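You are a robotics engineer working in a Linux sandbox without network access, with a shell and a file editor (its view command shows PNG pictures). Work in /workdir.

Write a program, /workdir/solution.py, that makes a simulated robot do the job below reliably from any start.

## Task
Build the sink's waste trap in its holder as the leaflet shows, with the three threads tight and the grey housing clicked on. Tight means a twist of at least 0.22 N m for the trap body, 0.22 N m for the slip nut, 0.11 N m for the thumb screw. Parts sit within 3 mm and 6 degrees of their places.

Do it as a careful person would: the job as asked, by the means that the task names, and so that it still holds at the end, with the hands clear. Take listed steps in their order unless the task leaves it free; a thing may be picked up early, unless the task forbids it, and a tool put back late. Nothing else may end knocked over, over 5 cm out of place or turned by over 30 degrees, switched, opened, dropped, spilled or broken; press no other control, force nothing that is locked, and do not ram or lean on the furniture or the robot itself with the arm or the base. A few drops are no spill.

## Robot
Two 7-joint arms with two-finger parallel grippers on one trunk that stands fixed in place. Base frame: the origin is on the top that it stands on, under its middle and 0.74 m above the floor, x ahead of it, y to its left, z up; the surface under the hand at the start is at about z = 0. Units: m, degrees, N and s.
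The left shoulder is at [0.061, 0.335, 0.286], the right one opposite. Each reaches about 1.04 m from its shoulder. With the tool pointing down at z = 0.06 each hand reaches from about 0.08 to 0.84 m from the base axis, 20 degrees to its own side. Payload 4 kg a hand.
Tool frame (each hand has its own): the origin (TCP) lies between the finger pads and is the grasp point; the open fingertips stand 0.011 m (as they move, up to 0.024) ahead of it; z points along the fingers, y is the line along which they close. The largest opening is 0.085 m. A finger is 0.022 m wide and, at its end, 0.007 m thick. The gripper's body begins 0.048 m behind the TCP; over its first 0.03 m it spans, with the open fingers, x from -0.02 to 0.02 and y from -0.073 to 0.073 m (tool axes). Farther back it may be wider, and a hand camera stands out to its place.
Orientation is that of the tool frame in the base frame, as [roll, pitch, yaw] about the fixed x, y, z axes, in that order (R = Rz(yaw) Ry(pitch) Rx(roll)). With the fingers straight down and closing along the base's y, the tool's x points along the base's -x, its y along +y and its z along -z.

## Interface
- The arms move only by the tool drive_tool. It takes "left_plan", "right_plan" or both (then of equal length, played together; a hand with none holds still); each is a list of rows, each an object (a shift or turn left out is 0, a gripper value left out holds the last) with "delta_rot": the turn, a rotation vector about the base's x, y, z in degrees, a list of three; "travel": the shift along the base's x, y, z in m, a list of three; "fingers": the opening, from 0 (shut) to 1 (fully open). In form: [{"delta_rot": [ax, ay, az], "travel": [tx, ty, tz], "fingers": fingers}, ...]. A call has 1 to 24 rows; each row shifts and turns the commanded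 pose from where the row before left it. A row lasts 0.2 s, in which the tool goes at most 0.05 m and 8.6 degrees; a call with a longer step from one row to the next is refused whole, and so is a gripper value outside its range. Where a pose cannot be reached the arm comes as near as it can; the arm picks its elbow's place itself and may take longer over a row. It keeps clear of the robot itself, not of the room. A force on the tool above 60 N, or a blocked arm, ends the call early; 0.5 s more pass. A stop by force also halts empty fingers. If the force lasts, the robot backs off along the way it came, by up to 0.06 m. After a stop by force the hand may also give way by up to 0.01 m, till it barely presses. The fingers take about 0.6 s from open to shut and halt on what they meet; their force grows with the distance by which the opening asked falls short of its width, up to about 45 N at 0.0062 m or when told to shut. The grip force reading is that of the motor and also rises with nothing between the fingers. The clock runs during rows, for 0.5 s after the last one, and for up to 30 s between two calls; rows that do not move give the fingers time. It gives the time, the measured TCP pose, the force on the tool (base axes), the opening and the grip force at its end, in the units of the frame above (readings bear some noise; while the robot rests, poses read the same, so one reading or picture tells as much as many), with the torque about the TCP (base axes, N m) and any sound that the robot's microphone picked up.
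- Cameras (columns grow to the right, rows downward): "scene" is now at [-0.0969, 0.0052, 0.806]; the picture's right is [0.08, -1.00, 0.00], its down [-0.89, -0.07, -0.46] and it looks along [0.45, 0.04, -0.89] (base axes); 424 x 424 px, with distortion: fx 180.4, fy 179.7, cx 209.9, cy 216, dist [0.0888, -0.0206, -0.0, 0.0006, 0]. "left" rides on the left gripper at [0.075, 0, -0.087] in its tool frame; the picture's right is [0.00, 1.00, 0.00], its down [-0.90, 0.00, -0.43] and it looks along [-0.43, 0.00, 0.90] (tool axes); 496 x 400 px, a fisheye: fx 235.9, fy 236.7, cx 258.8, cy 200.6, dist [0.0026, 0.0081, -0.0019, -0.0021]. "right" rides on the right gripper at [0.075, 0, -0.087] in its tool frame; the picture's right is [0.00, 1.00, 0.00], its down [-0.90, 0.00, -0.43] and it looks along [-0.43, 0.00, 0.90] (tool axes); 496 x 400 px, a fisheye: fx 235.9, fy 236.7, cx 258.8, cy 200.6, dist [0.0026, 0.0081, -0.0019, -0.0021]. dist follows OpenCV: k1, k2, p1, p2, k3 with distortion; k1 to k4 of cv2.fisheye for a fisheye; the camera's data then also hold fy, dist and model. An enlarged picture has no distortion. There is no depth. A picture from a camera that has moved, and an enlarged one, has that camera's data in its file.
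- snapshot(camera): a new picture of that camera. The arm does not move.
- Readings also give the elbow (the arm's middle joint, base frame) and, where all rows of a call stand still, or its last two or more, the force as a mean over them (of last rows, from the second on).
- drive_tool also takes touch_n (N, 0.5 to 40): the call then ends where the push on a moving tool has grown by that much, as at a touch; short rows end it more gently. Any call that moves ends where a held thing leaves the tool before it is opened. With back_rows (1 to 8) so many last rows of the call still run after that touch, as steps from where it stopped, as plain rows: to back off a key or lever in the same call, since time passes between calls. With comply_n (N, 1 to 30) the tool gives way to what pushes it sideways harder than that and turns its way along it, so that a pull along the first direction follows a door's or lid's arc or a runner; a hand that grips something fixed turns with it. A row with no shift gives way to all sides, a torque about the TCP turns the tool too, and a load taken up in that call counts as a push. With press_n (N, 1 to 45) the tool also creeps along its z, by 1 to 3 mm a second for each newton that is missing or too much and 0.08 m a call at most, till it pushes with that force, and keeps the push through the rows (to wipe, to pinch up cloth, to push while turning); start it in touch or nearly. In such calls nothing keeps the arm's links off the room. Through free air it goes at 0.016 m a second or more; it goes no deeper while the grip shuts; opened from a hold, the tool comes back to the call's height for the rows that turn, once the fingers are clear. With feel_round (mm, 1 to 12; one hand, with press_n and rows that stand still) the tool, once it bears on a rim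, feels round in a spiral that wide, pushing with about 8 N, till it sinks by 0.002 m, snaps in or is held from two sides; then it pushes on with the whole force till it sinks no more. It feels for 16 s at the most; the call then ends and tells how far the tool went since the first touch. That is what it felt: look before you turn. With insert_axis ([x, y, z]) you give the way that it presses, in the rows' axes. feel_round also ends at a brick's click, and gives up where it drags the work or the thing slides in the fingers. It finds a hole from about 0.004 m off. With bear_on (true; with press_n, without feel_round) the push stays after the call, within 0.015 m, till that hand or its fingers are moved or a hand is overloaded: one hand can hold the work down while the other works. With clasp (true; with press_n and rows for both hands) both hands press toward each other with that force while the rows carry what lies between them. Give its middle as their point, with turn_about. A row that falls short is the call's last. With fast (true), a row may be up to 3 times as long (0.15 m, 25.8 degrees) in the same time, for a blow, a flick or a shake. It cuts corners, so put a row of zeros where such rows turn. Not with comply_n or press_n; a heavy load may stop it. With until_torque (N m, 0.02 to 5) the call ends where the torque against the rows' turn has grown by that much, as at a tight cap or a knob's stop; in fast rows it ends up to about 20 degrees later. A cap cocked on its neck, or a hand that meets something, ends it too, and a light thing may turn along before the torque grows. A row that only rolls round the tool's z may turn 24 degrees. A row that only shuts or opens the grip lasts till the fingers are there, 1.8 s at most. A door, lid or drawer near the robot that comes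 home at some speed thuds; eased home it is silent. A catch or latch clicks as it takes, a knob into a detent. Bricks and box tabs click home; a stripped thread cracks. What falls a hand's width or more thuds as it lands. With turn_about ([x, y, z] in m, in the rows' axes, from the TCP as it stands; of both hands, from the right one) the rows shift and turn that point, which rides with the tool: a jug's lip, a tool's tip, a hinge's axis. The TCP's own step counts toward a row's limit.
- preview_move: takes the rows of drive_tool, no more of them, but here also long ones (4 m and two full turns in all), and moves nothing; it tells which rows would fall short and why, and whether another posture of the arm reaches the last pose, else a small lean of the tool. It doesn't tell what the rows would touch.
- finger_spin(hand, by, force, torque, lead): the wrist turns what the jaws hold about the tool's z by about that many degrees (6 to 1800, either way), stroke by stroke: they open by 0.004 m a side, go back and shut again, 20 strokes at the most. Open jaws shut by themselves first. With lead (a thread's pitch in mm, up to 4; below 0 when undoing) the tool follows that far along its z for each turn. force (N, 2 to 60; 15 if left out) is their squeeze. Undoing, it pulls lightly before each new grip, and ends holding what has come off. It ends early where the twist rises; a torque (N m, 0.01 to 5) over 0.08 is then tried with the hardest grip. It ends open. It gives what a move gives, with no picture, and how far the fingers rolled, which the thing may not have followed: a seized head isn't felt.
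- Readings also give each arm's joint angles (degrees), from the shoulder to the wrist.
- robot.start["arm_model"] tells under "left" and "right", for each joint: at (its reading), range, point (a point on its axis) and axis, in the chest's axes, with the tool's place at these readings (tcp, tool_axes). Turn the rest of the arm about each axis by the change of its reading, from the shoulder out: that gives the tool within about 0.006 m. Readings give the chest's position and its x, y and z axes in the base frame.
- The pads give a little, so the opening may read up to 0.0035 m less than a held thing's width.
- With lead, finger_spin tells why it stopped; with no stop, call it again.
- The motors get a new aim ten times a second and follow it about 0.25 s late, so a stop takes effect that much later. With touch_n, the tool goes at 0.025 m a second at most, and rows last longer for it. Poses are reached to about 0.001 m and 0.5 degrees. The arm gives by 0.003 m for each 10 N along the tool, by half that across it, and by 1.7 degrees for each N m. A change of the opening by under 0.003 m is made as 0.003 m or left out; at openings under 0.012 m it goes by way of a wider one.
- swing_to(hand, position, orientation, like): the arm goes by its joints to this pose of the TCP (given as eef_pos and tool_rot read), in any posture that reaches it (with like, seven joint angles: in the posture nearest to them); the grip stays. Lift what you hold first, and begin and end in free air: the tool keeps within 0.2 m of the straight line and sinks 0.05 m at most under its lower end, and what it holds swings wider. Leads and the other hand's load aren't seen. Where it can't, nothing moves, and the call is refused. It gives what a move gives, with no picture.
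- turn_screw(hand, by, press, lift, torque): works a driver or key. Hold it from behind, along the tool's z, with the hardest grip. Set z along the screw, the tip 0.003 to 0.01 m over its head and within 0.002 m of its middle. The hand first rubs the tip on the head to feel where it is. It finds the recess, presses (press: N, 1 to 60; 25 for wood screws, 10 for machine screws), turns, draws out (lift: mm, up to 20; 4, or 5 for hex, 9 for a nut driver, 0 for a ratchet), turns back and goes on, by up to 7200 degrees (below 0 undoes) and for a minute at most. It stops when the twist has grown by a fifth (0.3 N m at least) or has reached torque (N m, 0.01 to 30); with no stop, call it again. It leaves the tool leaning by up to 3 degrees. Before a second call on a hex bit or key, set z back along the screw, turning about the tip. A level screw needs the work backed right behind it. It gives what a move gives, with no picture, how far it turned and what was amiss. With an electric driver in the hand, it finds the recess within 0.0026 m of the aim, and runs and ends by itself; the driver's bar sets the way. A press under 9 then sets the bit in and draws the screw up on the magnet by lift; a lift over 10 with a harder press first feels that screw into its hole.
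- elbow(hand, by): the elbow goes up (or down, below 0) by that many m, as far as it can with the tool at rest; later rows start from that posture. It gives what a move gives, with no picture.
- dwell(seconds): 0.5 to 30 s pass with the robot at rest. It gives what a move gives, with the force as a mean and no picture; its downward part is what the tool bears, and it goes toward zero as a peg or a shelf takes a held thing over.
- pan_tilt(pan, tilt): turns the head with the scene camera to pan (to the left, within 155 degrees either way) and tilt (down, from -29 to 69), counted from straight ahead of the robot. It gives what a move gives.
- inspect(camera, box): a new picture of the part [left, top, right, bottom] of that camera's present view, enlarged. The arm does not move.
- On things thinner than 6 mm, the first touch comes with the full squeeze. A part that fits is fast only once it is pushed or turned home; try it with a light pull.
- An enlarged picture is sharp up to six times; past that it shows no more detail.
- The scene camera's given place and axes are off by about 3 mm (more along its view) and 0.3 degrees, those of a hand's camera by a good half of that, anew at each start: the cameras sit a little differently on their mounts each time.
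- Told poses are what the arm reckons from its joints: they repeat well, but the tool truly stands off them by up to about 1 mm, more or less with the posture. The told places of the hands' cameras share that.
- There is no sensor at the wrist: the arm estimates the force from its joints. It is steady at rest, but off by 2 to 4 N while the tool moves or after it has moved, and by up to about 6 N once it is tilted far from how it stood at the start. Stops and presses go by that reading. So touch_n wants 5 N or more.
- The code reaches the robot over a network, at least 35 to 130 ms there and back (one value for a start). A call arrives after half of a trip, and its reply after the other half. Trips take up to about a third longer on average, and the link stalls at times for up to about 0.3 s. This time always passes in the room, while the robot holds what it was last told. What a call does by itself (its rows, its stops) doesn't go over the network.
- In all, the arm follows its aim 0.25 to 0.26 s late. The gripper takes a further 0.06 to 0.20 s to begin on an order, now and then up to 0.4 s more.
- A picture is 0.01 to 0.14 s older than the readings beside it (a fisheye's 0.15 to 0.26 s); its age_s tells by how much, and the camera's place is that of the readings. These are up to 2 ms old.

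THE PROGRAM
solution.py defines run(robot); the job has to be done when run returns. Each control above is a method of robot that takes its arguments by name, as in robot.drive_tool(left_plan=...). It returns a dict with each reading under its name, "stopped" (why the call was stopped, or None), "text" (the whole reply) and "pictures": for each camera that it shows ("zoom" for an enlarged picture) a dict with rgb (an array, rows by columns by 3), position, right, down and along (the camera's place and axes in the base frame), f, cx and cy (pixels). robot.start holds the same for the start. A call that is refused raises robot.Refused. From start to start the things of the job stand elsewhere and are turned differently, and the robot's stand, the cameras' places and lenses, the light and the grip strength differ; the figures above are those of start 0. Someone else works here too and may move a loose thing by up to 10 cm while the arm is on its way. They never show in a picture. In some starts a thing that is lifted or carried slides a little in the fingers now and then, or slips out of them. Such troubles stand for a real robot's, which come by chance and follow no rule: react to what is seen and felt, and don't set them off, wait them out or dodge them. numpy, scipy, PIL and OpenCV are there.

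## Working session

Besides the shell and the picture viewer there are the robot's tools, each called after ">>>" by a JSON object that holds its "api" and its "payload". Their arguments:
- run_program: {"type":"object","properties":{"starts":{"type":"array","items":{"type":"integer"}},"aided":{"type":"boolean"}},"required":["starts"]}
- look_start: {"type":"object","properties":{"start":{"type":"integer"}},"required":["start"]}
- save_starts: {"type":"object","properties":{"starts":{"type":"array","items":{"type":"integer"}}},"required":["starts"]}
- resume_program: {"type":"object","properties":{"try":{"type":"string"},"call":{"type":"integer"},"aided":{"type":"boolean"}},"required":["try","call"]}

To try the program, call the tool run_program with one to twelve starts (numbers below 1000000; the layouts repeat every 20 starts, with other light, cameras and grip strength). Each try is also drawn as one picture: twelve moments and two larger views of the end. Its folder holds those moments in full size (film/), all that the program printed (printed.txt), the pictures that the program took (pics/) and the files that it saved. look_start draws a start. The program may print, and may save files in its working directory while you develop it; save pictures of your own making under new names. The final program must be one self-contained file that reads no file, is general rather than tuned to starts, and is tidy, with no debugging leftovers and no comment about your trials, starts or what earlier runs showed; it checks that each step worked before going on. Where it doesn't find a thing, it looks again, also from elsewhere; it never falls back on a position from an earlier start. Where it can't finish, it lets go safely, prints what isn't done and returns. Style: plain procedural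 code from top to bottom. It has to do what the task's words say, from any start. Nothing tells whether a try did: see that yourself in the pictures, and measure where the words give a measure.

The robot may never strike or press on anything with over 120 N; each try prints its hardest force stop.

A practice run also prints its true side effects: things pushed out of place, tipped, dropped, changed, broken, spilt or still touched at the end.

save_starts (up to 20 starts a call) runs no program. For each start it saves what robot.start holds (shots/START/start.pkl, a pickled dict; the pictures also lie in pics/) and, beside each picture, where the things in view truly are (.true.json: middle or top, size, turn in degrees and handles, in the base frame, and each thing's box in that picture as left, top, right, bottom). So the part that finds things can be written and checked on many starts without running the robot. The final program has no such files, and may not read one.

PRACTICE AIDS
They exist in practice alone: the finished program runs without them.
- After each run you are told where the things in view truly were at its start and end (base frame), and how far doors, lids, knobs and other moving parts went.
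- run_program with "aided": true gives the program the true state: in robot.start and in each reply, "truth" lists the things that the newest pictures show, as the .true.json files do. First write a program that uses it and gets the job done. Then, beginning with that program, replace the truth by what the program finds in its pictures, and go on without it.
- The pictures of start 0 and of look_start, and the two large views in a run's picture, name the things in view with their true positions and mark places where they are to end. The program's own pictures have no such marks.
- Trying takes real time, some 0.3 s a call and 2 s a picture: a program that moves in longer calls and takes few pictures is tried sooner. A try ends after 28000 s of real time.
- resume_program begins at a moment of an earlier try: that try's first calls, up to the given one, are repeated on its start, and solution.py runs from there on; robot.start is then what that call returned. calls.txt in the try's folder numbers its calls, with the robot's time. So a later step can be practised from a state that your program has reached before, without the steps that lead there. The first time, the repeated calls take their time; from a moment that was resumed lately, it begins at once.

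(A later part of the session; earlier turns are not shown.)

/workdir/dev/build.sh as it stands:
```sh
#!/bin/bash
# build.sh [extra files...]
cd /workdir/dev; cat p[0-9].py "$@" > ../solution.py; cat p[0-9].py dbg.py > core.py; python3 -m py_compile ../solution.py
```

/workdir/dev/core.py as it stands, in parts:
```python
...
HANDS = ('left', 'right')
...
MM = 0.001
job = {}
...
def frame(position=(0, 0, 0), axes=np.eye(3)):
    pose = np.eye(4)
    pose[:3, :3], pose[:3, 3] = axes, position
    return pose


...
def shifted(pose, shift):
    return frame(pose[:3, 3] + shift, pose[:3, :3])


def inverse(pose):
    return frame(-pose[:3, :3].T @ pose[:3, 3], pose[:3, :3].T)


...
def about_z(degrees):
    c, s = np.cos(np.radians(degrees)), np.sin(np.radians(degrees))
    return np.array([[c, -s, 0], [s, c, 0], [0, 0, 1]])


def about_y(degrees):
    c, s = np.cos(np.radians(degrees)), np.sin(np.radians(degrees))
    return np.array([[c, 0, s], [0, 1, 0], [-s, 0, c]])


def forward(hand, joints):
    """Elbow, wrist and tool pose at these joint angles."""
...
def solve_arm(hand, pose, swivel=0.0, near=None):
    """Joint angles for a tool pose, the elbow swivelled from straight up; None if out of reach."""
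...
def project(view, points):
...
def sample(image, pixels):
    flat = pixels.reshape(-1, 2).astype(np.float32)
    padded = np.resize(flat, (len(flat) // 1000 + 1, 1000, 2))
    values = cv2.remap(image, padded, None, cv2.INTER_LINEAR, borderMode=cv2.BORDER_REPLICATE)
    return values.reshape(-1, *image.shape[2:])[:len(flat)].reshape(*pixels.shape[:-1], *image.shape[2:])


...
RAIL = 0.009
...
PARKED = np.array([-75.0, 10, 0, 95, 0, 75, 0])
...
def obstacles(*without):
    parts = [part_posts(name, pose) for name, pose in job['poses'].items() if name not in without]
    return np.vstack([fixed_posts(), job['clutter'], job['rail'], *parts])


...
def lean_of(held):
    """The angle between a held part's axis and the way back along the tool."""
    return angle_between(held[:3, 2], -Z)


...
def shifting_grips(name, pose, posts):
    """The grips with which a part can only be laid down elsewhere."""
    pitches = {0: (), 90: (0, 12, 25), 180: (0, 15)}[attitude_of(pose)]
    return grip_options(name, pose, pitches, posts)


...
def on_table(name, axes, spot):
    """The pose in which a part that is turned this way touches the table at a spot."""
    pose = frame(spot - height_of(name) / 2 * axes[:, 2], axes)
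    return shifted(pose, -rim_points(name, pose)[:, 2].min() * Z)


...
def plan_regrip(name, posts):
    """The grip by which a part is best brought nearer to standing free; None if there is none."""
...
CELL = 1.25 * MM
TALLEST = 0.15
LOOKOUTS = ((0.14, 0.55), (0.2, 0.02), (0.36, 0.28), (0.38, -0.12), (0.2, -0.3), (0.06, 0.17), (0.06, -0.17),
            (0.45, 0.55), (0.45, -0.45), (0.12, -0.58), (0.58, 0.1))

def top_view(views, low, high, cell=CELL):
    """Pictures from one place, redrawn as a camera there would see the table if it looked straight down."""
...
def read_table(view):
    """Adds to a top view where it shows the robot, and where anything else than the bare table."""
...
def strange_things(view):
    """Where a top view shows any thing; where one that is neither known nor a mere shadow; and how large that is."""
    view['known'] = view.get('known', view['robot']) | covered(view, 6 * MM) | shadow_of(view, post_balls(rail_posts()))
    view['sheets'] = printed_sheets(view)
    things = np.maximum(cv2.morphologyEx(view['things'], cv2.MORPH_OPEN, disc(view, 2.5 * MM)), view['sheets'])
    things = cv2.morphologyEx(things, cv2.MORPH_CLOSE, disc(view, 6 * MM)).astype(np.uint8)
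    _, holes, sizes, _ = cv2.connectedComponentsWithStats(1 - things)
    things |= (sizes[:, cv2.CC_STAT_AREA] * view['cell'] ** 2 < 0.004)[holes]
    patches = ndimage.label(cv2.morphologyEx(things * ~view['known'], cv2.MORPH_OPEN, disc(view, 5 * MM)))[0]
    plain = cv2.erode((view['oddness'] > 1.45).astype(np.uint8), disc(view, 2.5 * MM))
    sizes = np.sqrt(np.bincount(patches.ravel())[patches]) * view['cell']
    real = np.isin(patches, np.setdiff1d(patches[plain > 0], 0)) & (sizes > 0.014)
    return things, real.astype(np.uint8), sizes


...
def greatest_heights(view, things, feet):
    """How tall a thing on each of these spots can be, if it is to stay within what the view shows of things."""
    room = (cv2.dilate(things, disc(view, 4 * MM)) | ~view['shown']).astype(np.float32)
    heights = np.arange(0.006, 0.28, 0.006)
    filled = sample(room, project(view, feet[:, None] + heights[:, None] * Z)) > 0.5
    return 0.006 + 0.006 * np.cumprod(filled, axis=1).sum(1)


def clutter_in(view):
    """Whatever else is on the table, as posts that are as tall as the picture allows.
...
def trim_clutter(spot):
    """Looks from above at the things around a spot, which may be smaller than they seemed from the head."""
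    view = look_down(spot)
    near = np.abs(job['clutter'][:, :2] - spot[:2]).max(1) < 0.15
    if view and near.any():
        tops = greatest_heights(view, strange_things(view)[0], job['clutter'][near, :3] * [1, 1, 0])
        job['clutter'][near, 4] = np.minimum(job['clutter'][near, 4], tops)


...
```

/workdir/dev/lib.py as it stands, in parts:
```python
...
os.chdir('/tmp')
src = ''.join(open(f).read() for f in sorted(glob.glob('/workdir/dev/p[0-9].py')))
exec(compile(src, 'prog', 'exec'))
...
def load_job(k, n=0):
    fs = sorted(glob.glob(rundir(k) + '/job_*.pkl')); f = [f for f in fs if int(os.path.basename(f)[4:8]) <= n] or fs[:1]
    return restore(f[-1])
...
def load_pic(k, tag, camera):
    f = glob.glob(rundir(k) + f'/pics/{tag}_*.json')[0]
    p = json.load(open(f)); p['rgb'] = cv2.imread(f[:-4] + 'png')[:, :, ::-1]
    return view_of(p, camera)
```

```bash
cd /workdir/runs/088_start528; ls pics | grep scene.png; grep -n pan_tilt calls.txt; cd /workdir; sed -n '/^def read_table/,/^def rail_posts/p' solution.py | head -220; sed -n '/^def calibrate/,/^# ---/p' solution.py
```

```text
000_scene.png
008_scene.png
580_scene.png
753_scene.png
5:5 18.8 s pan_tilt
528:528 1298.0 s pan_tilt
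696:696 1727.1 s pan_tilt
def read_table(view):
    """Adds to a top view where it shows the robot, and where anything else than the bare table."""
    view['tones'] = against_table(view)
    bright, red, yellow = np.moveaxis(view['tones'], -1, 0)
    hue = np.hypot(red / 0.085, (yellow - 0.15 * np.minimum(bright, 0)) / 0.13)
    view['oddness'] = np.max([hue, bright / -0.7, bright / 0.45], 0) * view['shown']
    things = view['oddness'] > 1
    view['things'] = things.astype(np.float32)
    robot = [body_balls(hand) for hand in HANDS] + [post_balls(fixed_posts()[fixed_posts()[:, 4] < 0.35])]
    view['robot'] = shadow_of(view, np.vstack(robot))
    view['shore'] = cv2.distanceTransform((things | ~view['shown']).astype(np.uint8), cv2.DIST_L2, 3)
    return view


def likeness(view, shade):
    """For each pixel, how near its colour is to this shade."""
    if shade not in view:
        middle, spread = np.array(SHADES[shade], np.float32)
        near = np.exp(-0.5 * (((view['tones'] - middle) / spread) ** 2).sum(2))
        view[shade] = cv2.dilate(near * view.get('shown', True), np.ones((2, 2)))
    return view[shade]


def skin_points(view, name, pose):
    """Points spread evenly over what the view shows of the part's main solid."""
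    corners, eye = SOLIDS[name][0]['corners'], view['pose'][:3, 3]
    points, areas = [], []
    for a, b in zip(corners, np.roll(corners, -1, 0)):
        out = unit(np.array([b[1] - a[1], a[0] - b[0]]))
        for radius, height in line_points(a, b, 0.012)[0] + 0.3 * MM * out:
            ring = ring_points(radius, height, 16)[0]
            normals = (unit(ring * [1, 1, 0]) * out[0] + out[1] * Z) @ pose[:3, :3].T
            facing = (normals * unit(eye - apply(pose, ring))).sum(1) * (normals[:, 2] > -0.1)
            points.append(ring)
            areas.append(np.maximum(facing, 0) * (1.3 + normals[:, 2]) * radius * min(norm(b - a), 0.012))
    points, areas = np.vstack(points), np.concatenate(areas)
    areas = np.cumsum(areas * unhidden(apply(pose, points), eye, [(name, pose)], ()))
    return points[np.searchsorted(areas, (np.arange(32) + 0.5) / 32 * areas[-1])]


def attitudes(name):
    """The poses in which a part may rest over the origin: as it is laid out, or else any way."""
    handled = name in job['handled']
    if name in RINGS:
        leans = (22, range(0, 360, 45)), (55, range(0, 360, 30)), (88, range(0, 180, 15))
        leaning = [on_table(name, turn(about_z(yaw)[:, 1], tilt), 0) for tilt, yaws in leans for yaw in yaws]
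        return [frame(RAIL * Z)] + [frame(), *leaning] * handled
    standing = [frame(axes=about_z(yaw)) for yaw in YAWS.get(name, [0])]
    if name in FOOTPRINTS or not (handled or name in ('body', 'screw')):
        return standing
    lying = [on_table(name, about_y(slant) @ about_z(roll), 0) for roll in ((79, -79) if name == 'body' else (0,))
             for slant in SLANTS.get(name, (90,))[:1 + handled]]
    lying = [frame(axes=about_z(yaw)) @ pose for yaw in range(0, 360, 15) for pose in lying]
    inverted = [pose @ on_table(name, about_y(180), 0) for pose in standing if name not in END_MARKS]
    return lying + handled * (inverted + standing * (name != 'screw'))


def resting_freedoms(name, pose):
    if abs(pose[2, 2]) > (0.7 if name in RINGS else 0.9):
        return slides(X, Y) + (tilts(Z) if name in YAWS else [])
    return slides(X, Y) + (tilts(Z, pose[:3, 2]) if name == 'body' else tilts(Z))


def colour_match(view, name, pose, shifts):
    pixels = project(view, apply(pose, skin_points(view, name, pose)) + shifts[:, None])
    colour = sample(likeness(view, COLOURS[name]), pixels).mean(1)
    if name == 'holder':
        pixels = project(view, apply(pose, ring_points(0.039, 0.012, 24)[0]) + shifts[:, None])
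        colour *= np.minimum(3 * sample(likeness(view, 'brown'), pixels).mean(1), 1)
    return colour


def outline(view, name, pose):
    """The convex outline of the part in a view, in pixels."""
    return cv2.convexHull(project(view, rim_points(name, pose)).astype(np.float32))[:, 0]


def share_around(view, mask, name, pose, shifts):
    """How much of the picture just around the part lies in a mask."""
    corners, middle = outline(view, name, pose), middle_of(name, pose)
    ends = np.roll(corners, -1, 0)
    lengths = np.cumsum(np.linalg.norm(ends - corners, axis=1))
    marks = (np.arange(24) + 0.5) / 24 * lengths[-1]
    k = np.searchsorted(lengths, marks)
    along = unit(ends - corners)[k]
    halo = ends[k] - along * (lengths[k] - marks)[:, None]
    halo += np.c_[along[:, 1], -along[:, 0]] * 6 * pixels_per_mm(view, middle * [1, 1, 0])
    moves = project(view, middle + shifts) - project(view, middle)
    return sample(mask, halo + moves[:, None]).mean(1)


def match(view, name, pose, shifts, blur):
    """How well colour, edges and surroundings fit the part at each of these shifts."""
    crowded = share_around(view, view['things'], name, pose, shifts)
    scores = np.sqrt(colour_match(view, name, pose, shifts)) * (1 - 0.7 * crowded)
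    best = np.argsort(-scores)[:400]
    edges = np.zeros(len(shifts))
    edges[best] = edge_match(view, name, pose, shifts[best], blur, spacing=4 * MM)
    return scores * edges


def judged(view, name, pose):
    """A pose near this one that matches the top view best, as (score, name, pose)."""
    pose = refine([view], name, pose, resting_freedoms(name, pose), slack=3.0)[1]
    if name == 'holder':
        pose = frame(pose[:3, 3], about_z(wrap(heading(pose[:3, 0]), 60)))
    return match(view, name, pose, np.zeros((1, 3)), 1.0)[0] / USUAL_MATCH[name], name, pose


def covered(view, margin):
    """The part of a top view that the known things cover."""
    cover = np.zeros(view['shown'].shape, np.uint8)
    for name, pose in job['poses'].items():
        if name in FOOTPRINTS:
            cover |= shadow_of(view, post_balls(part_posts(name, pose)))
        else:
            cv2.fillConvexPoly(cover, outline(view, name, pose).round().astype(np.int32), 1)
    return cv2.dilate(cover, disc(view, margin)).astype(bool)


def sightings(view, name, anywhere=False):
    """The places where the top view may show the part, as (score, name, pose); anywhere, also on other things."""
    size = 2 * round(radius_of(name) / view['cell']) + 1
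    known = covered(view, 3 * MM) & (not anywhere)
    share = cv2.blur(likeness(view, COLOURS[name]) * ~known, (size, size))
    hidden = cv2.erode(view['robot'].astype(np.uint8), disc(view, 0.025)) | known | ~view['sharp']
    likely = (share > LEAST_SHARE.get(name, 0.17)) & (view['shore'] * view['cell'] < 0.04) & (hidden == 0)
    step = 2 if name == 'screw' else 3
    spots = view['table'][::step, ::step].reshape(-1, 3)
    pixels = project(view, spots + min(height_of(name) / 2, 0.028) * Z)
    spots = spots[(sample(likely.astype(np.float32), pixels) > 0.5) & in_picture(view, pixels) & (spots[:, 0] < 0.68)]
    taken = [(*place[:2], 0.015) for doubted, place in job['doubts'] if doubted == name]
    for x, y, radius in taken + list(job['bystanders'][:, :3]) * (name in job['last_seen']):
        spots = spots[np.hypot(spots[:, 0] - x, spots[:, 1] - y) > radius]
    patches = np.unique((spots / 0.2).round(), axis=0, return_inverse=True)[1].ravel()
    rough = []
    for patch in np.unique(patches):
        middle = spots[patches == patch].mean(0)
        for attitude in attitudes(name):
            pose, shifts = shifted(attitude, middle), spots[patches == patch] - middle
            scores = match(view, name, pose, shifts, 1.7)
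            rough += [(scores[k], shifted(pose, shifts[k])) for k in np.argsort(-scores)[:40:3]]
    chosen = []
    for _, pose in sorted(rough, key=first, reverse=True):
        if len(chosen) < 6 and all(norm((pose - p)[:3] * [0.02, 0.02, 0.02, 1]) > 0.012 for p in chosen):
            chosen.append(pose)
    return [judged(view, name, pose) for pose in chosen]


def identify(view):
    """Looks in a top view for everything whose place is not known; the surest finds come first."""
    for least, later in ((0.8, ['tube', 'screw']), (0.56, ['tube', 'screw']), (0.56, [])):
        found = [option for name in missing() if name not in later for option in sightings(view, name)]
        for score, name, pose in sorted(found, key=first, reverse=True):
            if score > least and name in missing() and thing_of_its_own(view, name, pose, score):
                job['poses'][name] = pose
                job['unproven'].add(name)


def thing_of_its_own(view, name, pose, score):
    """Whether a find is more than a known thing seen again; a sure one may stand in front of another."""
    known = np.vstack([fixed_posts(), *[part_posts(*thing) for thing in job['poses'].items()]])
    in_front = score > 0.7 and gap_to_posts(part_balls(name, pose), known) > 0
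    return share_under(view, covered(view, MM), name, pose) < (0.65 if in_front else 0.4)


def share_under(view, mask, name, pose):
    return sample(mask.astype(np.float32), project(view, apply(pose, skin_points(view, name, pose)))).mean()


def missing():
    return [name for name in USUAL_MATCH if name not in job['poses'] and name not in held_names()]


def rail_posts():
def calibrate(hand):
    """Finds how a hand's camera really sits, by looking at the holder from several sides."""
    holder, seen = job['poses']['holder'], []
    for yaw, height in ((-120, 0.17), (-120, 0.08), (0, 0.08), (0, 0.17), (120, 0.17), (120, 0.08)):
        tools = [frame(holder[:3, 3] + (height + lift) * Z, downward(yaw + spin))
                 for lift in (0, 0.04) for spin in (0, 30, -30)]
        if visit([hand], tools):
            view = close_up(hand, ('holder', frame(holder[:3, 3])), margin=0)
            starts = [holder @ frame(axes=about_z(spin)) for spin in (-6, 0, 6)]
            quality, pose = best_fit([view], 'holder', starts, lattice(X, Y, 0.014, 1.4 * MM),
                                     lambda *_: slides(X, Y, Z) + tilts(Z), neighbours('holder', holder))
            if good_fit('holder', quality):
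                seen.append((view['told'], apply(inverse(view['pose']) @ pose, height_of('holder') * Z)))
                holder = frame(pose[:3, 3] * [1, 1, 0], pose[:3, :3])
    if len(seen) < 3:
        raise Setback('the holder cannot be made out from near by')
    job['mount'][hand], place = solve_mount(seen)
    return frame([*place, 0], holder[:3, :3])


def get_bearings():
    """Finds everything, then measures the holder with both hands and corrects the head's view by it."""
    locate('holder')
    for spot in LOOKOUTS[:2]:
        if missing():
            look_down(spot)
    holders = [calibrate(hand) for hand in HANDS]
    shift = np.mean(holders, 0)[:3, 3] - job['poses']['holder'][:3, 3]
    eye = job['overview']['pose']
    for name, pose in job['poses'].items():
        if judged(job['overview'], name, pose)[0] > 0.56:
            job['poses'][name] = shifted(pose, shift)
    job['poses']['holder'] = frame(np.mean(holders, 0)[:3, 3], about_z(wrap(heading(holders[0][:3, 0]), 60)))
    job['mount']['scene'] = frame(shift @ job['head_axes'])
    job['overview'].update(pose=shifted(eye, shift), table=job['overview']['table'] + shift)
    job['clutter'] = job['bystanders'] = clutter_in(job['overview'])


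# ---------------------------------------------------------------- taking and putting down
```

```bash
cd /workdir/dev; cat > t528b.py <<'E'
from lib import *
def gs(g): return f"{g['hand']} lean {lean_of(g['held']):.0f} w {g['width']*1000:.0f} room {g['room']*1000:.1f}"
load_job('086_start510', 9999)
h = job['poses']['holder'][:3,3].copy(); d = np.array([0.348,-0.15,0]) - h*[1,1,0]
for n in list(job['poses']): job['poses'][n] = shifted(job['poses'][n], d)
def lying(x,y,yaw): return frame([x,y,0]) @ frame(axes=about_z(yaw)) @ on_table('screw', about_y(90), 0)
pose = job['poses']['screw'] = lying(0.072,0.068,180)
job['mount']['scene']=np.eye(4)
job['rail']=np.array([(x,y,0.011,0,RAIL) for x,y in np.linspace([0.233,-0.019],[0.456,-0.043],22)])
for hand in HANDS:
    t=forward(hand,PARKED)[2]; job['now'].update({hand+'_joint angles':PARKED.tolist(), hand+'_eef_pos':t[:3,3].tolist(), hand+'_tool_rot':Rotation.from_matrix(t[:3,:3]).as_euler('xyz',degrees=True).tolist()})
ims=[]
for k in (580,753):
    views=[load_pic('088_start528', f'{k+i:03d}', 'scene') for i in range(9)]
    view = job['overview'] = read_table(top_view(views, np.array([-0.15, -0.85]), np.array([0.85, 0.9])))
    c = job['clutter'] = job['bystanders'] = clutter_in(view)
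    near = c[np.hypot(c[:,0]-0.072,c[:,1]-0.068)<0.25]
    print(k, len(near)); print((near*1000).round()[:30])
    posts=obstacles('screw'); p=plan_regrip('screw',posts); print(p and gs(p), [gs(g) for g in shifting_grips('screw',pose,posts)])
    im=np.ascontiguousarray(view['rgb'][:,:,::-1]).astype(np.uint8)
    for post in c:
        u=project(view,np.array([*post[:2],0])); cv2.circle(im,tuple(u.astype(int).tolist()),max(1,int(post[2]/CELL)),(0,0,255),1)
    ims.append(im[200:800,300:1100])
cv2.imwrite('/tmp/o.png',np.hstack(ims))
E
python3 t528b.py
```

```text
580 54
[[ 36. 244.   7.   0.  24.]
 [ 36. 235.   7.   0.  30.]
 [ 36. 226.   7.   0.  30.]
 [ 36. 218.   7.   0.  42.]
 [ 36.  78.   7.   0. 102.]
 [ 36.  69.   7.   0. 119.]
 [ 28. 279.   7.   0. 141.]
 [ 28. 270.   7.   0. 141.]
 [ 28. 261.   7.   0. 141.]
 [ 28. 253.   7.   0.  48.]
 [ 28. 244.   7.   0.  60.]
 [ 28. 235.   7.   0.  72.]
 [ 28. 226.   7.   0.  72.]
 [ 28. 218.   7.   0.  72.]
 [ 28. 209.   7.   0.  84.]
 [ 28. 200.   7.   0.  84.]
 [ 28. 165.   7.   0.  18.]
 [ 28. 156.   7.   0.  36.]
 [ 28. 148.   7.   0.  54.]
 [ 28. 139.   7.   0.  54.]
 [ 28. 130.   7.   0.  42.]
 [ 28. 121.   7.   0.  48.]
 [ 28. 113.   7.   0.  48.]
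 [ 28. 104.   7.   0.  30.]
 [ 28.  95.   7.   0.  48.]
 [ 28.  86.   7.   0.  54.]
 [ 28.  78.   7.   0.  54.]
 [ 28.  69.   7.   0. 119.]
 [ 19. 288.   7.   0. 141.]
 [ 19. 279.   7.   0. 141.]]
None []
753 55
[[ 36. 244.   7.   0.  24.]
 [ 36. 235.   7.   0.  30.]
 [ 36. 226.   7.   0.  36.]
 [ 36. 218.   7.   0.  36.]
 [ 36.  78.   7.   0.  96.]
 [ 36.  69.   7.   0. 126.]
 [ 28. 279.   7.   0. 144.]
 [ 28. 270.   7.   0. 144.]
 [ 28. 261.   7.   0. 144.]
 [ 28. 253.   7.   0.  48.]
 [ 28. 244.   7.   0.  60.]
 [ 28. 235.   7.   0.  72.]
 [ 28. 226.   7.   0.  72.]
 [ 28. 218.   7.   0.  78.]
 [ 28. 209.   7.   0.  84.]
 [ 28. 200.   7.   0.  84.]
 [ 28. 191.   7.   0.  72.]
 [ 28. 165.   7.   0.  24.]
 [ 28. 156.   7.   0.  48.]
 [ 28. 148.   7.   0.  54.]
 [ 28. 139.   7.   0.  54.]
 [ 28. 130.   7.   0.  54.]
 [ 28. 121.   7.   0.  36.]
 [ 28. 113.   7.   0.  54.]
 [ 28. 104.   7.   0.  48.]
 [ 28.  95.   7.   0.  48.]
 [ 28.  86.   7.   0.  48.]
 [ 28.  78.   7.   0.  60.]
 [ 28.  69.   7.   0. 126.]
 [ 19. 288.   7.   0. 144.]]
None []
```

View /tmp/o.png

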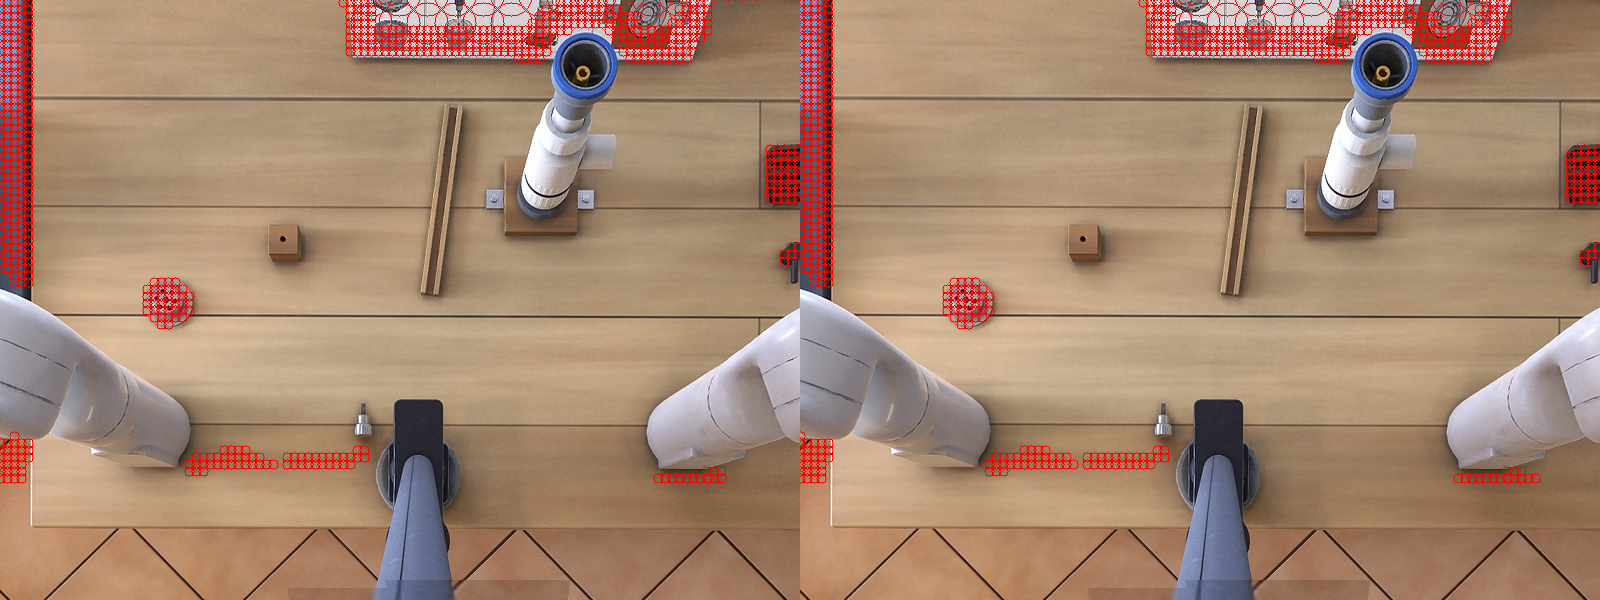

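```bash
cd /workdir/dev; cat >> t528b.py <<'E'
ov=job['overview']
near=np.abs(job['clutter'][:,:2]-[0.09,0.068]).max(1)<0.15
feet=job['clutter'][near,:3]*[1,1,0]
print('overview oddness',sample(ov['oddness'].astype(np.float32),project(ov,feet)).round(2))
print('tones',sample(ov['tones'].astype(np.float32),project(ov,feet)).round(2)[:8])
for h in HANDS: job['mount'][h]=np.eye(4)
spot=np.array([0.093,0.069,0])
views=[load_pic('088_start528','984','left'),load_pic('088_start528','985','left')]
tool=views[0]['told']@inverse(job['lens']['left']['on_tool'])
q=solve_arm('left',tool)
job['now'].update({'left_joint angles':q.tolist(),'left_eef_pos':tool[:3,3].tolist(),'left_tool_rot':Rotation.from_matrix(tool[:3,:3]).as_euler('xyz',degrees=True).tolist()})
view = read_table(top_view(views, spot[:2] - 0.33, spot[:2] + 0.33))
th=strange_things(view)[0]
print('hand oddness',sample(view['oddness'].astype(np.float32),project(view,feet)).round(2))
print('tones',sample(view['tones'].astype(np.float32),project(view,feet)).round(2)[:8])
print('tops',greatest_heights(view,th,feet))
im=np.ascontiguousarray(view['rgb'][:,:,::-1]).astype(np.uint8)
o=cv2.applyColorMap(np.clip(view['oddness']*64,0,255).astype(np.uint8),cv2.COLORMAP_JET)
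o2=cv2.applyColorMap(np.clip(ov['oddness']*64,0,255).astype(np.uint8),cv2.COLORMAP_JET)[260:260+im.shape[0],400:400+im.shape[1]]
cv2.imwrite('/tmp/o.png',np.hstack([im,o,o2]))
E
python3 t528b.py | tail -32
```

```text
 [ 28. 148.   7.   0.  54.]
 [ 28. 139.   7.   0.  54.]
 [ 28. 130.   7.   0.  54.]
 [ 28. 121.   7.   0.  36.]
 [ 28. 113.   7.   0.  54.]
 [ 28. 104.   7.   0.  48.]
 [ 28.  95.   7.   0.  48.]
 [ 28.  86.   7.   0.  48.]
 [ 28.  78.   7.   0.  60.]
 [ 28.  69.   7.   0. 126.]
 [ 19. 288.   7.   0. 144.]]
None []
overview oddness [1.09 0.97 1.4  1.29 1.13 1.14 1.03 1.   1.08 1.21 1.16 1.17 1.1  1.01 1.06 1.13 1.09 1.05 1.21 1.16 1.13 1.02 1.07 1.07 1.08 1.12 1.16 1.1  1.11 1.02 1.1  1.09 1.08 1.05]
tones [[-0.21  0.07  0.06]
 [-0.23  0.06  0.04]
 [-0.36  0.09  0.07]
 [-0.24  0.08  0.08]
 [-0.21  0.07  0.07]
 [-0.22  0.07  0.07]
 [-0.2   0.07  0.06]
 [-0.18  0.07  0.06]]
hand oddness [0.98 0.96 1.37 1.17 1.15 1.15 1.11 1.14 1.17 1.14 1.14 1.12 1.09 1.1  1.04 1.09 1.06 1.   1.16 1.16 1.17 1.15 1.16 1.12 1.15 1.19 1.21 1.27 1.31 1.21 1.17 1.12 1.16 1.14]
tones [[-0.18  0.06  0.05]
 [-0.21  0.06  0.04]
 [-0.34  0.09  0.06]
 [-0.22  0.08  0.07]
 [-0.21  0.08  0.06]
 [-0.2   0.08  0.06]
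 [-0.19  0.07  0.06]
 [-0.19  0.07  0.07]]
tops [0.15  0.138 0.138 0.114 0.108 0.108 0.108 0.102 0.102 0.102 0.102 0.108 0.108 0.096 0.102 0.102 0.102 0.096 0.09  0.066 0.066 0.06  0.066 0.06  0.06  0.06  0.06  0.066 0.066 0.054 0.06  0.06  0.06
 0.054]
```

View /tmp/o.png

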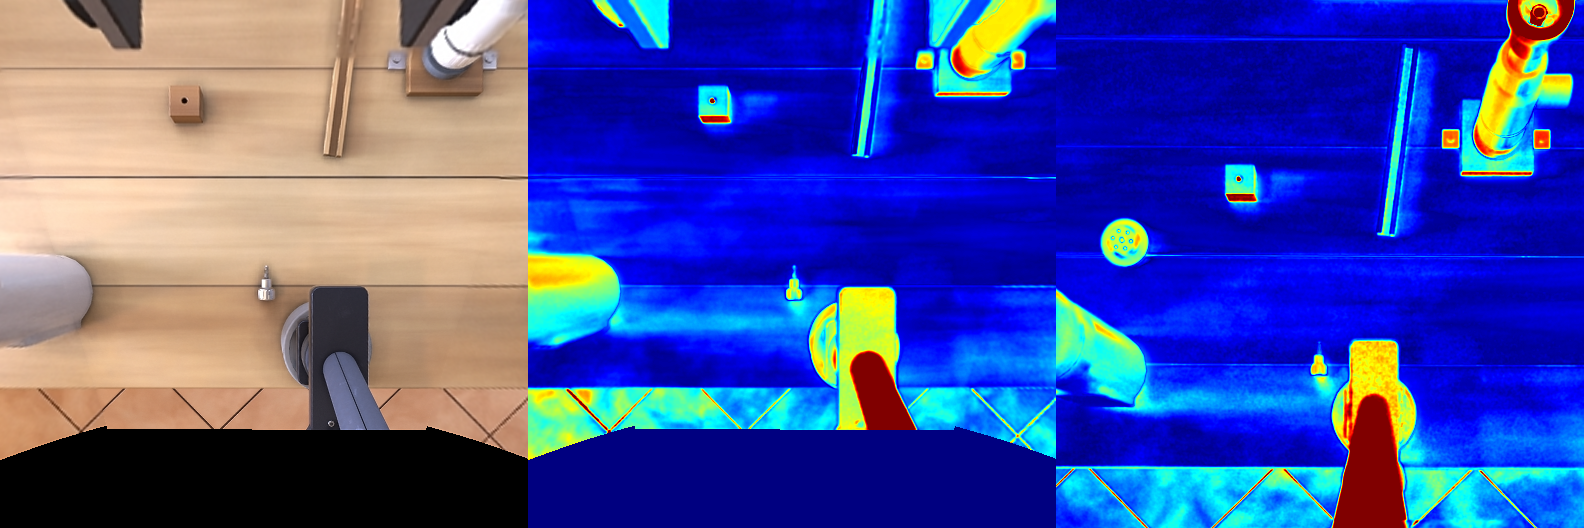

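```bash
cd /workdir/dev; mkdir -p bak/c16; cp p[0-9].py bak/c16/; grep -ln "def trim_clutter\|def strange_things" p[0-9].py; python3 - <<'E'
import glob
def sub(old,new):
    hits=[f for f in glob.glob('p[0-9].py') if old in open(f).read()]
    assert len(hits)==1,(old,hits)
    s=open(hits[0]).read(); assert s.count(old)==1
    open(hits[0],'w').write(s.replace(old,new))
sub('''    """Looks from above at the things around a spot, which may be smaller than they seemed from the head."""
''','''    """Looks from above at the things around a spot, which may be smaller than they seemed, or only darker wood."""
''')
sub('''        tops = greatest_heights(view, strange_things(view)[0], job['clutter'][near, :3] * [1, 1, 0])
        job['clutter'][near, 4] = np.minimum(job['clutter'][near, 4], tops)
''','''        view['things'][(view['oddness'] < PLAINLY_ODD) & (view['tones'][..., 1] > 0)] = 0
        tops = greatest_heights(view, strange_things(view)[0], job['clutter'][near, :3] * [1, 1, 0])
        job['clutter'][near, 4] = np.minimum(job['clutter'][near, 4], tops)
        job['clutter'] = job['clutter'][~near | (job['clutter'][:, 4] > 7 * MM)]
''')
sub("(view['oddness'] > 1.45)","(view['oddness'] > PLAINLY_ODD)")
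sub("TALLEST = 0.15\n","TALLEST = 0.15\nPLAINLY_ODD = 1.45\n")
E
cat >> t528b.py <<'E'
import builtins
view = read_table(top_view(views, spot[:2] - 0.33, spot[:2] + 0.33))
look_down = lambda spot: view
n0=len(job['clutter']); trim_clutter(pose[:3,3]); c=job['clutter']
print(n0,len(c)); print((c[np.hypot(c[:,0]-0.072,c[:,1]-0.068)<0.17]*1000).round())
posts=obstacles('screw'); p=plan_regrip('screw',posts); print(p and gs(p), [gs(g) for g in shifting_grips('screw',pose,posts)])
E
python3 t528b.py | tail -22
```

```text
p5.py
 [ 19. 288.   7.   0. 144.]]
None []
overview oddness [1.09 0.97 1.4  1.29 1.13 1.14 1.03 1.   1.08 1.21 1.16 1.17 1.1  1.01 1.06 1.13 1.09 1.05 1.21 1.16 1.13 1.02 1.07 1.07 1.08 1.12 1.16 1.1  1.11 1.02 1.1  1.09 1.08 1.05]
tones [[-0.21  0.07  0.06]
 [-0.23  0.06  0.04]
 [-0.36  0.09  0.07]
 [-0.24  0.08  0.08]
 [-0.21  0.07  0.07]
 [-0.22  0.07  0.07]
 [-0.2   0.07  0.06]
 [-0.18  0.07  0.06]]
hand oddness [0.98 0.96 1.37 1.17 1.15 1.15 1.11 1.14 1.17 1.14 1.14 1.12 1.09 1.1  1.04 1.09 1.06 1.   1.16 1.16 1.17 1.15 1.16 1.12 1.15 1.19 1.21 1.27 1.31 1.21 1.17 1.12 1.16 1.14]
tones [[-0.18  0.06  0.05]
 [-0.21  0.06  0.04]
 [-0.34  0.09  0.06]
 [-0.22  0.08  0.07]
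 [-0.21  0.08  0.06]
 [-0.2   0.08  0.06]
 [-0.19  0.07  0.06]
 [-0.19  0.07  0.07]]
tops [0.15  0.138 0.138 0.114 0.108 0.108 0.108 0.102 0.102 0.102 0.102 0.108 0.108 0.096 0.102 0.102 0.102 0.096 0.09  0.066 0.066 0.06  0.066 0.06  0.06  0.06  0.06  0.066 0.066 0.054 0.06  0.06  0.06
 0.054]
Traceback (most recent call last):
  File "prog", line 246, in act
KeyError: 'robot'

During handling of the above exception, another exception occurred:

Traceback (most recent call last):
  File "/workdir/dev/t528b.py", line 48, in <module>
    n0=len(job['clutter']); trim_clutter(pose[:3,3]); c=job['clutter']
                            ~~~~~~~~~~~~^^^^^^^^^^^^
  File "prog", line 1586, in trim_clutter
  File "prog", line 1573, in look_down
  File "prog", line 1567, in look_from_above
  File "prog", line 1551, in visit
  File "prog", line 920, in travel
  File "prog", line 899, in swing_along
  File "prog", line 317, in swing
  File "prog", line 247, in act
KeyError: 'robot'
```

```bash
cd /workdir/dev; sed -i 's/^look_down = lambda spot: view/trim_clutter.__globals__["look_down"] = lambda spot: view/' t528b.py; python3 t528b.py | tail -14; ./build.sh; awk 'length>120' ../solution.py | wc -l; diff bak/clean_087.py ../solution.py
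```

```text
 [-0.34  0.09  0.06]
 [-0.22  0.08  0.07]
 [-0.21  0.08  0.06]
 [-0.2   0.08  0.06]
 [-0.19  0.07  0.06]
 [-0.19  0.07  0.07]]
tops [0.15  0.138 0.138 0.114 0.108 0.108 0.108 0.102 0.102 0.102 0.102 0.108 0.108 0.096 0.102 0.102 0.102 0.096 0.09  0.066 0.066 0.06  0.066 0.06  0.06  0.06  0.06  0.066 0.066 0.054 0.06  0.06  0.06
 0.054]
2085 2052
[[ 36. 226.   7.   0.  36.]
 [ 36.  69.   7.   0.  30.]
 [ 28. 226.   7.   0.  72.]
 [ 19. 226.   7.   0. 114.]]
None []
0
1199a1200
> PLAINLY_ODD = 1.45
1469c1470
<     plain = cv2.erode((view['oddness'] > 1.45).astype(np.uint8), disc(view, 2.5 * MM))
---
>     plain = cv2.erode((view['oddness'] > PLAINLY_ODD).astype(np.uint8), disc(view, 2.5 * MM))
1584c1585
<     """Looks from above at the things around a spot, which may be smaller than they seemed from the head."""
---
>     """Looks from above at the things around a spot, which may be smaller than they seemed, or only darker wood."""
1587a1589
>         view['things'][(view['oddness'] < PLAINLY_ODD) & (view['tones'][..., 1] > 0)] = 0
1589a1592
>         job['clutter'] = job['clutter'][~near | (job['clutter'][:, 4] > 7 * MM)]
```

```bash
cd /workdir/dev; cat >> t528b.py <<'E'
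view = read_table(top_view(views, spot[:2] - 0.33, spot[:2] + 0.33))
for x in (0.048,0.044,0.04,0.036,0.032,0.028):
    pts=np.array([(x,y,0) for y in (0.057,0.063,0.069,0.075)])
    print(x, sample(view['oddness'].astype(np.float32),project(view,pts)).round(2), sample(view['tones'].astype(np.float32),project(view,pts)).round(2).tolist())
def mask(v, lim): return (v['oddness']<lim)&(v['tones'][...,1]>0)&(v['tones'][...,0]>-0.6)
im=np.ascontiguousarray(ov['rgb'][:,:,::-1]).astype(np.uint8); a=im.copy()
a[(ov['oddness']>1)&mask(ov,2)]=(0,255,0); a[(ov['oddness']>1)&mask(ov,1.45)]=(255,0,255)
cv2.imwrite('/tmp/o.png',np.vstack([im[250:750],a[250:750]]))
E
python3 t528b.py | tail -6
```

```text
0.048 [1.2  0.79 0.5  0.59] [[-0.5899999737739563, 0.07999999821186066, 0.009999999776482582], [-0.550000011920929, 0.029999999329447746, -0.07000000029802322], [-0.3499999940395355, 0.009999999776482582, -0.05999999865889549], [-0.36000001430511475, 0.03999999910593033, -0.029999999329447746]]
0.044 [1.65 1.82 1.73 1.22] [[-0.5600000023841858, 0.10999999940395355, 0.05999999865889549], [-0.6000000238418579, 0.11999999731779099, 0.05999999865889549], [-0.5400000214576721, 0.11999999731779099, 0.05000000074505806], [-0.3499999940395355, 0.07999999821186066, 0.03999999910593033]]
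0.04 [1.54 1.65 1.54 1.16] [[-0.5, 0.10000000149011612, 0.05000000074505806], [-0.49000000953674316, 0.10999999940395355, 0.05999999865889549], [-0.4099999964237213, 0.10000000149011612, 0.05999999865889549], [-0.28999999165534973, 0.07999999821186066, 0.05000000074505806]]
0.036 [1.48 1.55 1.34 1.05] [[-0.46000000834465027, 0.10000000149011612, 0.05999999865889549], [-0.4300000071525574, 0.10000000149011612, 0.07000000029802322], [-0.33000001311302185, 0.09000000357627869, 0.05999999865889549], [-0.23999999463558197, 0.07000000029802322, 0.05000000074505806]]
0.032 [1.43 1.43 1.17 0.99] [[-0.4399999976158142, 0.09000000357627869, 0.05999999865889549], [-0.38999998569488525, 0.10000000149011612, 0.05999999865889549], [-0.2800000011920929, 0.07999999821186066, 0.05000000074505806], [-0.20000000298023224, 0.05999999865889549, 0.05000000074505806]]
0.028 [1.31 1.3  1.15 1.02] [[-0.4099999964237213, 0.09000000357627869, 0.05000000074505806], [-0.3700000047683716, 0.09000000357627869, 0.05000000074505806], [-0.2800000011920929, 0.07999999821186066, 0.03999999910593033], [-0.20999999344348907, 0.07000000029802322, 0.05000000074505806]]
```

View /tmp/o.png

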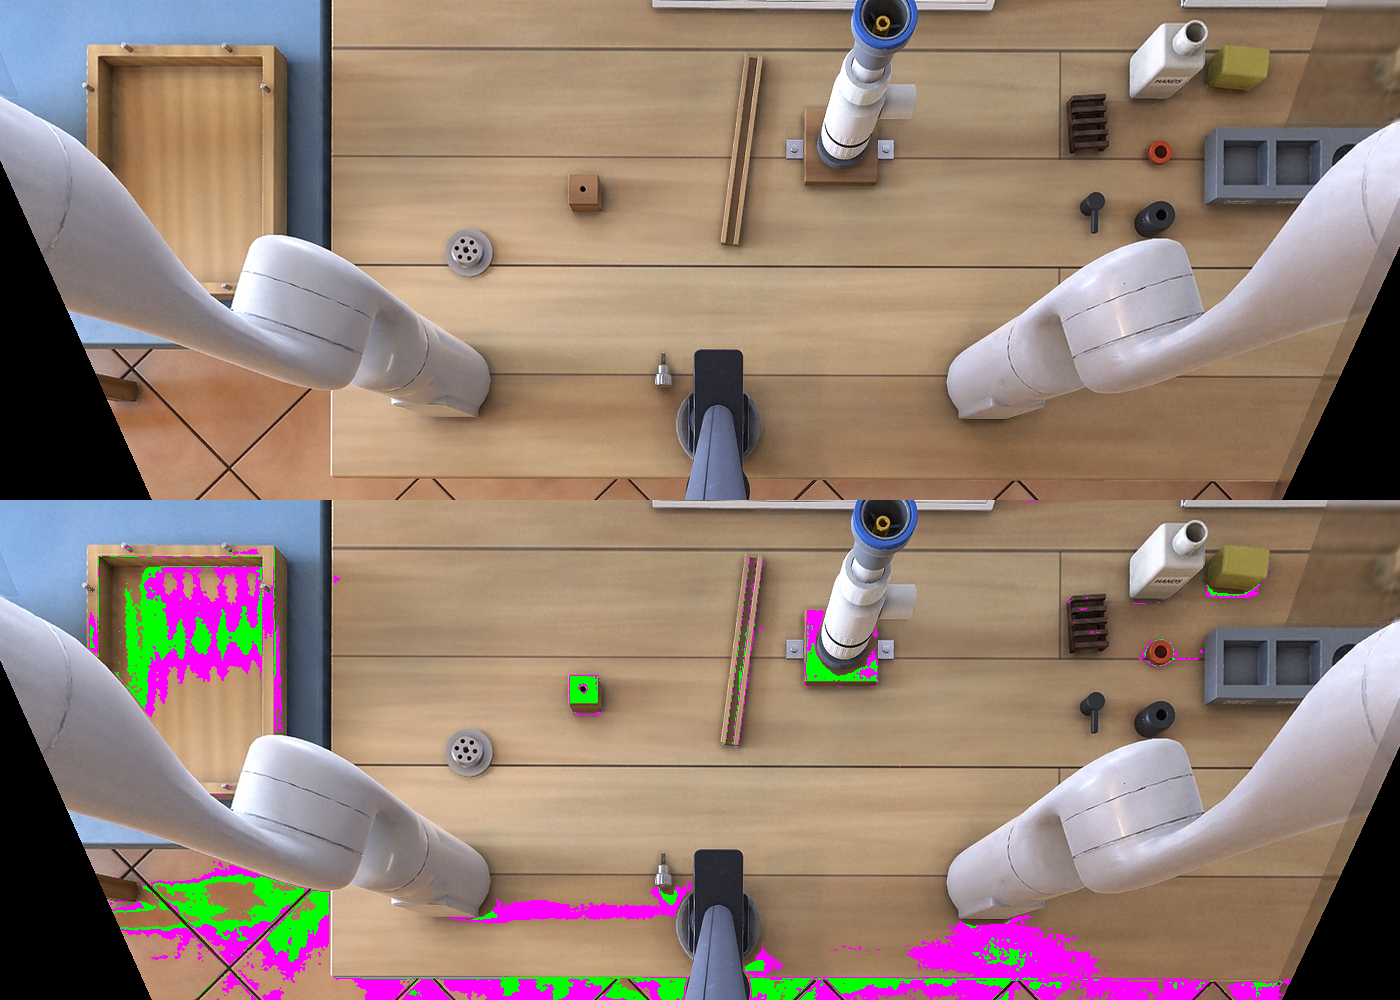

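```bash
cd /workdir/dev; python3 - <<'E'
s=open('p5.py').read()
for old,new in [("PLAINLY_ODD = 1.45\n",""),("(view['oddness'] > PLAINLY_ODD)","(view['oddness'] > 1.45)"),
 ("        view['things'][(view['oddness'] < PLAINLY_ODD) & (view['tones'][..., 1] > 0)] = 0\n",
  "        bright, red, _ = np.moveaxis(view['tones'], -1, 0)\n        view['things'][(view['oddness'] < 2) & (red > 0) & (bright > -0.7)] = 0\n"),
 ("or only darker wood","or mere shadows")]:
    if old not in s:
        import glob
        for f in glob.glob('p[0-9].py'):
            t=open(f).read()
            if old in t and f!='p5.py': open(f,'w').write(t.replace(old,new)); print('in',f)
    s=s.replace(old,new)
open('p5.py','w').write(s)
E
python3 t528b.py | grep -A8 "^2085"; ./build.sh; awk 'length>120' ../solution.py | wc -l; diff bak/clean_087.py ../solution.py
```

```text
2085 2051
[[ 36. 226.   7.   0.  36.]
 [ 28. 226.   7.   0.  72.]
 [ 19. 226.   7.   0. 114.]]
right lean 90 w 41 room 11.5 ['right lean 90 w 41 room 11.5', 'right lean 90 w 41 room 5.8']
0.048 [1.2  0.79 0.5  0.59] [[-0.5899999737739563, 0.07999999821186066, 0.009999999776482582], [-0.550000011920929, 0.029999999329447746, -0.07000000029802322], [-0.3499999940395355, 0.009999999776482582, -0.05999999865889549], [-0.36000001430511475, 0.03999999910593033, -0.029999999329447746]]
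0.044 [1.65 1.82 1.73 1.22] [[-0.5600000023841858, 0.10999999940395355, 0.05999999865889549], [-0.6000000238418579, 0.11999999731779099, 0.05999999865889549], [-0.5400000214576721, 0.11999999731779099, 0.05000000074505806], [-0.3499999940395355, 0.07999999821186066, 0.03999999910593033]]
0.04 [1.54 1.65 1.54 1.16] [[-0.5, 0.10000000149011612, 0.05000000074505806], [-0.49000000953674316, 0.10999999940395355, 0.05999999865889549], [-0.4099999964237213, 0.10000000149011612, 0.05999999865889549], [-0.28999999165534973, 0.07999999821186066, 0.05000000074505806]]
0.036 [1.48 1.55 1.34 1.05] [[-0.46000000834465027, 0.10000000149011612, 0.05999999865889549], [-0.4300000071525574, 0.10000000149011612, 0.07000000029802322], [-0.33000001311302185, 0.09000000357627869, 0.05999999865889549], [-0.23999999463558197, 0.07000000029802322, 0.05000000074505806]]
0
1584c1584
<     """Looks from above at the things around a spot, which may be smaller than they seemed from the head."""
---
>     """Looks from above at the things around a spot, which may be smaller than they seemed, or mere shadows."""
1587a1588,1589
>         bright, red, _ = np.moveaxis(view['tones'], -1, 0)
>         view['things'][(view['oddness'] < 2) & (red > 0) & (bright > -0.7)] = 0
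1589a1592
>         job['clutter'] = job['clutter'][~near | (job['clutter'][:, 4] > 7 * MM)]
```

>>> {"api": "run_program", "payload": {"starts": [528]}}

```text
start 528: the program ran to its end; ended at 1895 s after 753 calls; force stops 0; side effects: none; picture: runs/089_start528/film.png
truly, at the start (base frame, m): trap cup middle [0.388, -0.333, 0.031], turned -18.0 degrees; cup seal middle [0.26, -0.022, 0.011], turned -96.0 degrees; dip tube middle [0.182, 0.019, 0.03], turned 5.0 degrees; inlet pipe middle [0.41, -0.108, 0.048], turned -109.0 degrees; pipe washer middle [0.345, -0.031, 0.012], turned -96.0 degrees; waste gasket middle [0.429, -0.04, 0.011], turned -96.0 degrees; waste strainer middle [0.196, 0.253, 0.006], turned 95.0 degrees; trap body middle [0.439, -0.218, 0.025], turned -76.0 degrees; slip nut middle [0.357, 0.056, 0.012], turned -80.0 degrees; waste housing middle [0.388, 0.219, 0.023], turned -114.0 degrees; thumb screw middle [0.072, 0.068, 0.01], turned 0.0 degrees; trap leaflet middle [0.617, -0.127, 0.133], turned -90.0 degrees; screw block middle [0.288, 0.165, 0.011], turned -90.0 degrees; soap grate middle [0.378, -0.455, 0.007], turned -86.0 degrees; seal rest middle [0.345, -0.031, 0.005], turned -96.0 degrees; short flask middle [0.438, -0.535, 0.04], turned -90.0 degrees
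truly, at the end (base frame, m): trap cup middle [0.348, -0.15, 0.043], turned -32.0 degrees; inlet pipe middle [0.347, -0.15, 0.145], turned -111.0 degrees; waste gasket middle [0.348, -0.149, 0.219], turned -101.0 degrees; waste strainer middle [0.347, -0.15, 0.218], turned 95.0 degrees; trap body middle [0.349, -0.167, 0.102], turned -87.0 degrees; slip nut middle [0.348, -0.15, 0.141], turned -105.0 degrees; waste housing middle [0.347, -0.15, 0.198], turned -118.0 degrees; thumb screw middle [0.347, -0.15, 0.22], turned -179.0 degrees; bamboo tray middle [0.308, 0.65, 0.018], turned -90.0 degrees; stone stand middle [0.323, -0.732, 0.011], turned -90.0 degrees; black collar middle [0.258, -0.535, 0.013], turned -90.0 degrees; neck seal middle [0.343, -0.545, 0.005], turned -90.0 degrees; black pump head middle [0.265, -0.46, 0.009], turned -90.0 degrees; soap block middle [0.443, -0.635, 0.014], turned -6.0 degrees; short flask middle [0.438, -0.535, 0.04], turned -90.0 degrees; bristle head middle [0.443, -0.835, 0.023], turned -90.0 degrees
Setback: the body could not be lifted.
Setback: something is under the fingertips.
Setback: the screw could not be lifted.
The trap is built, tight and clicked on.
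```

```bash
cd /workdir; cp solution.py dev/bak/clean_089.py
```

```text
(no output)
```

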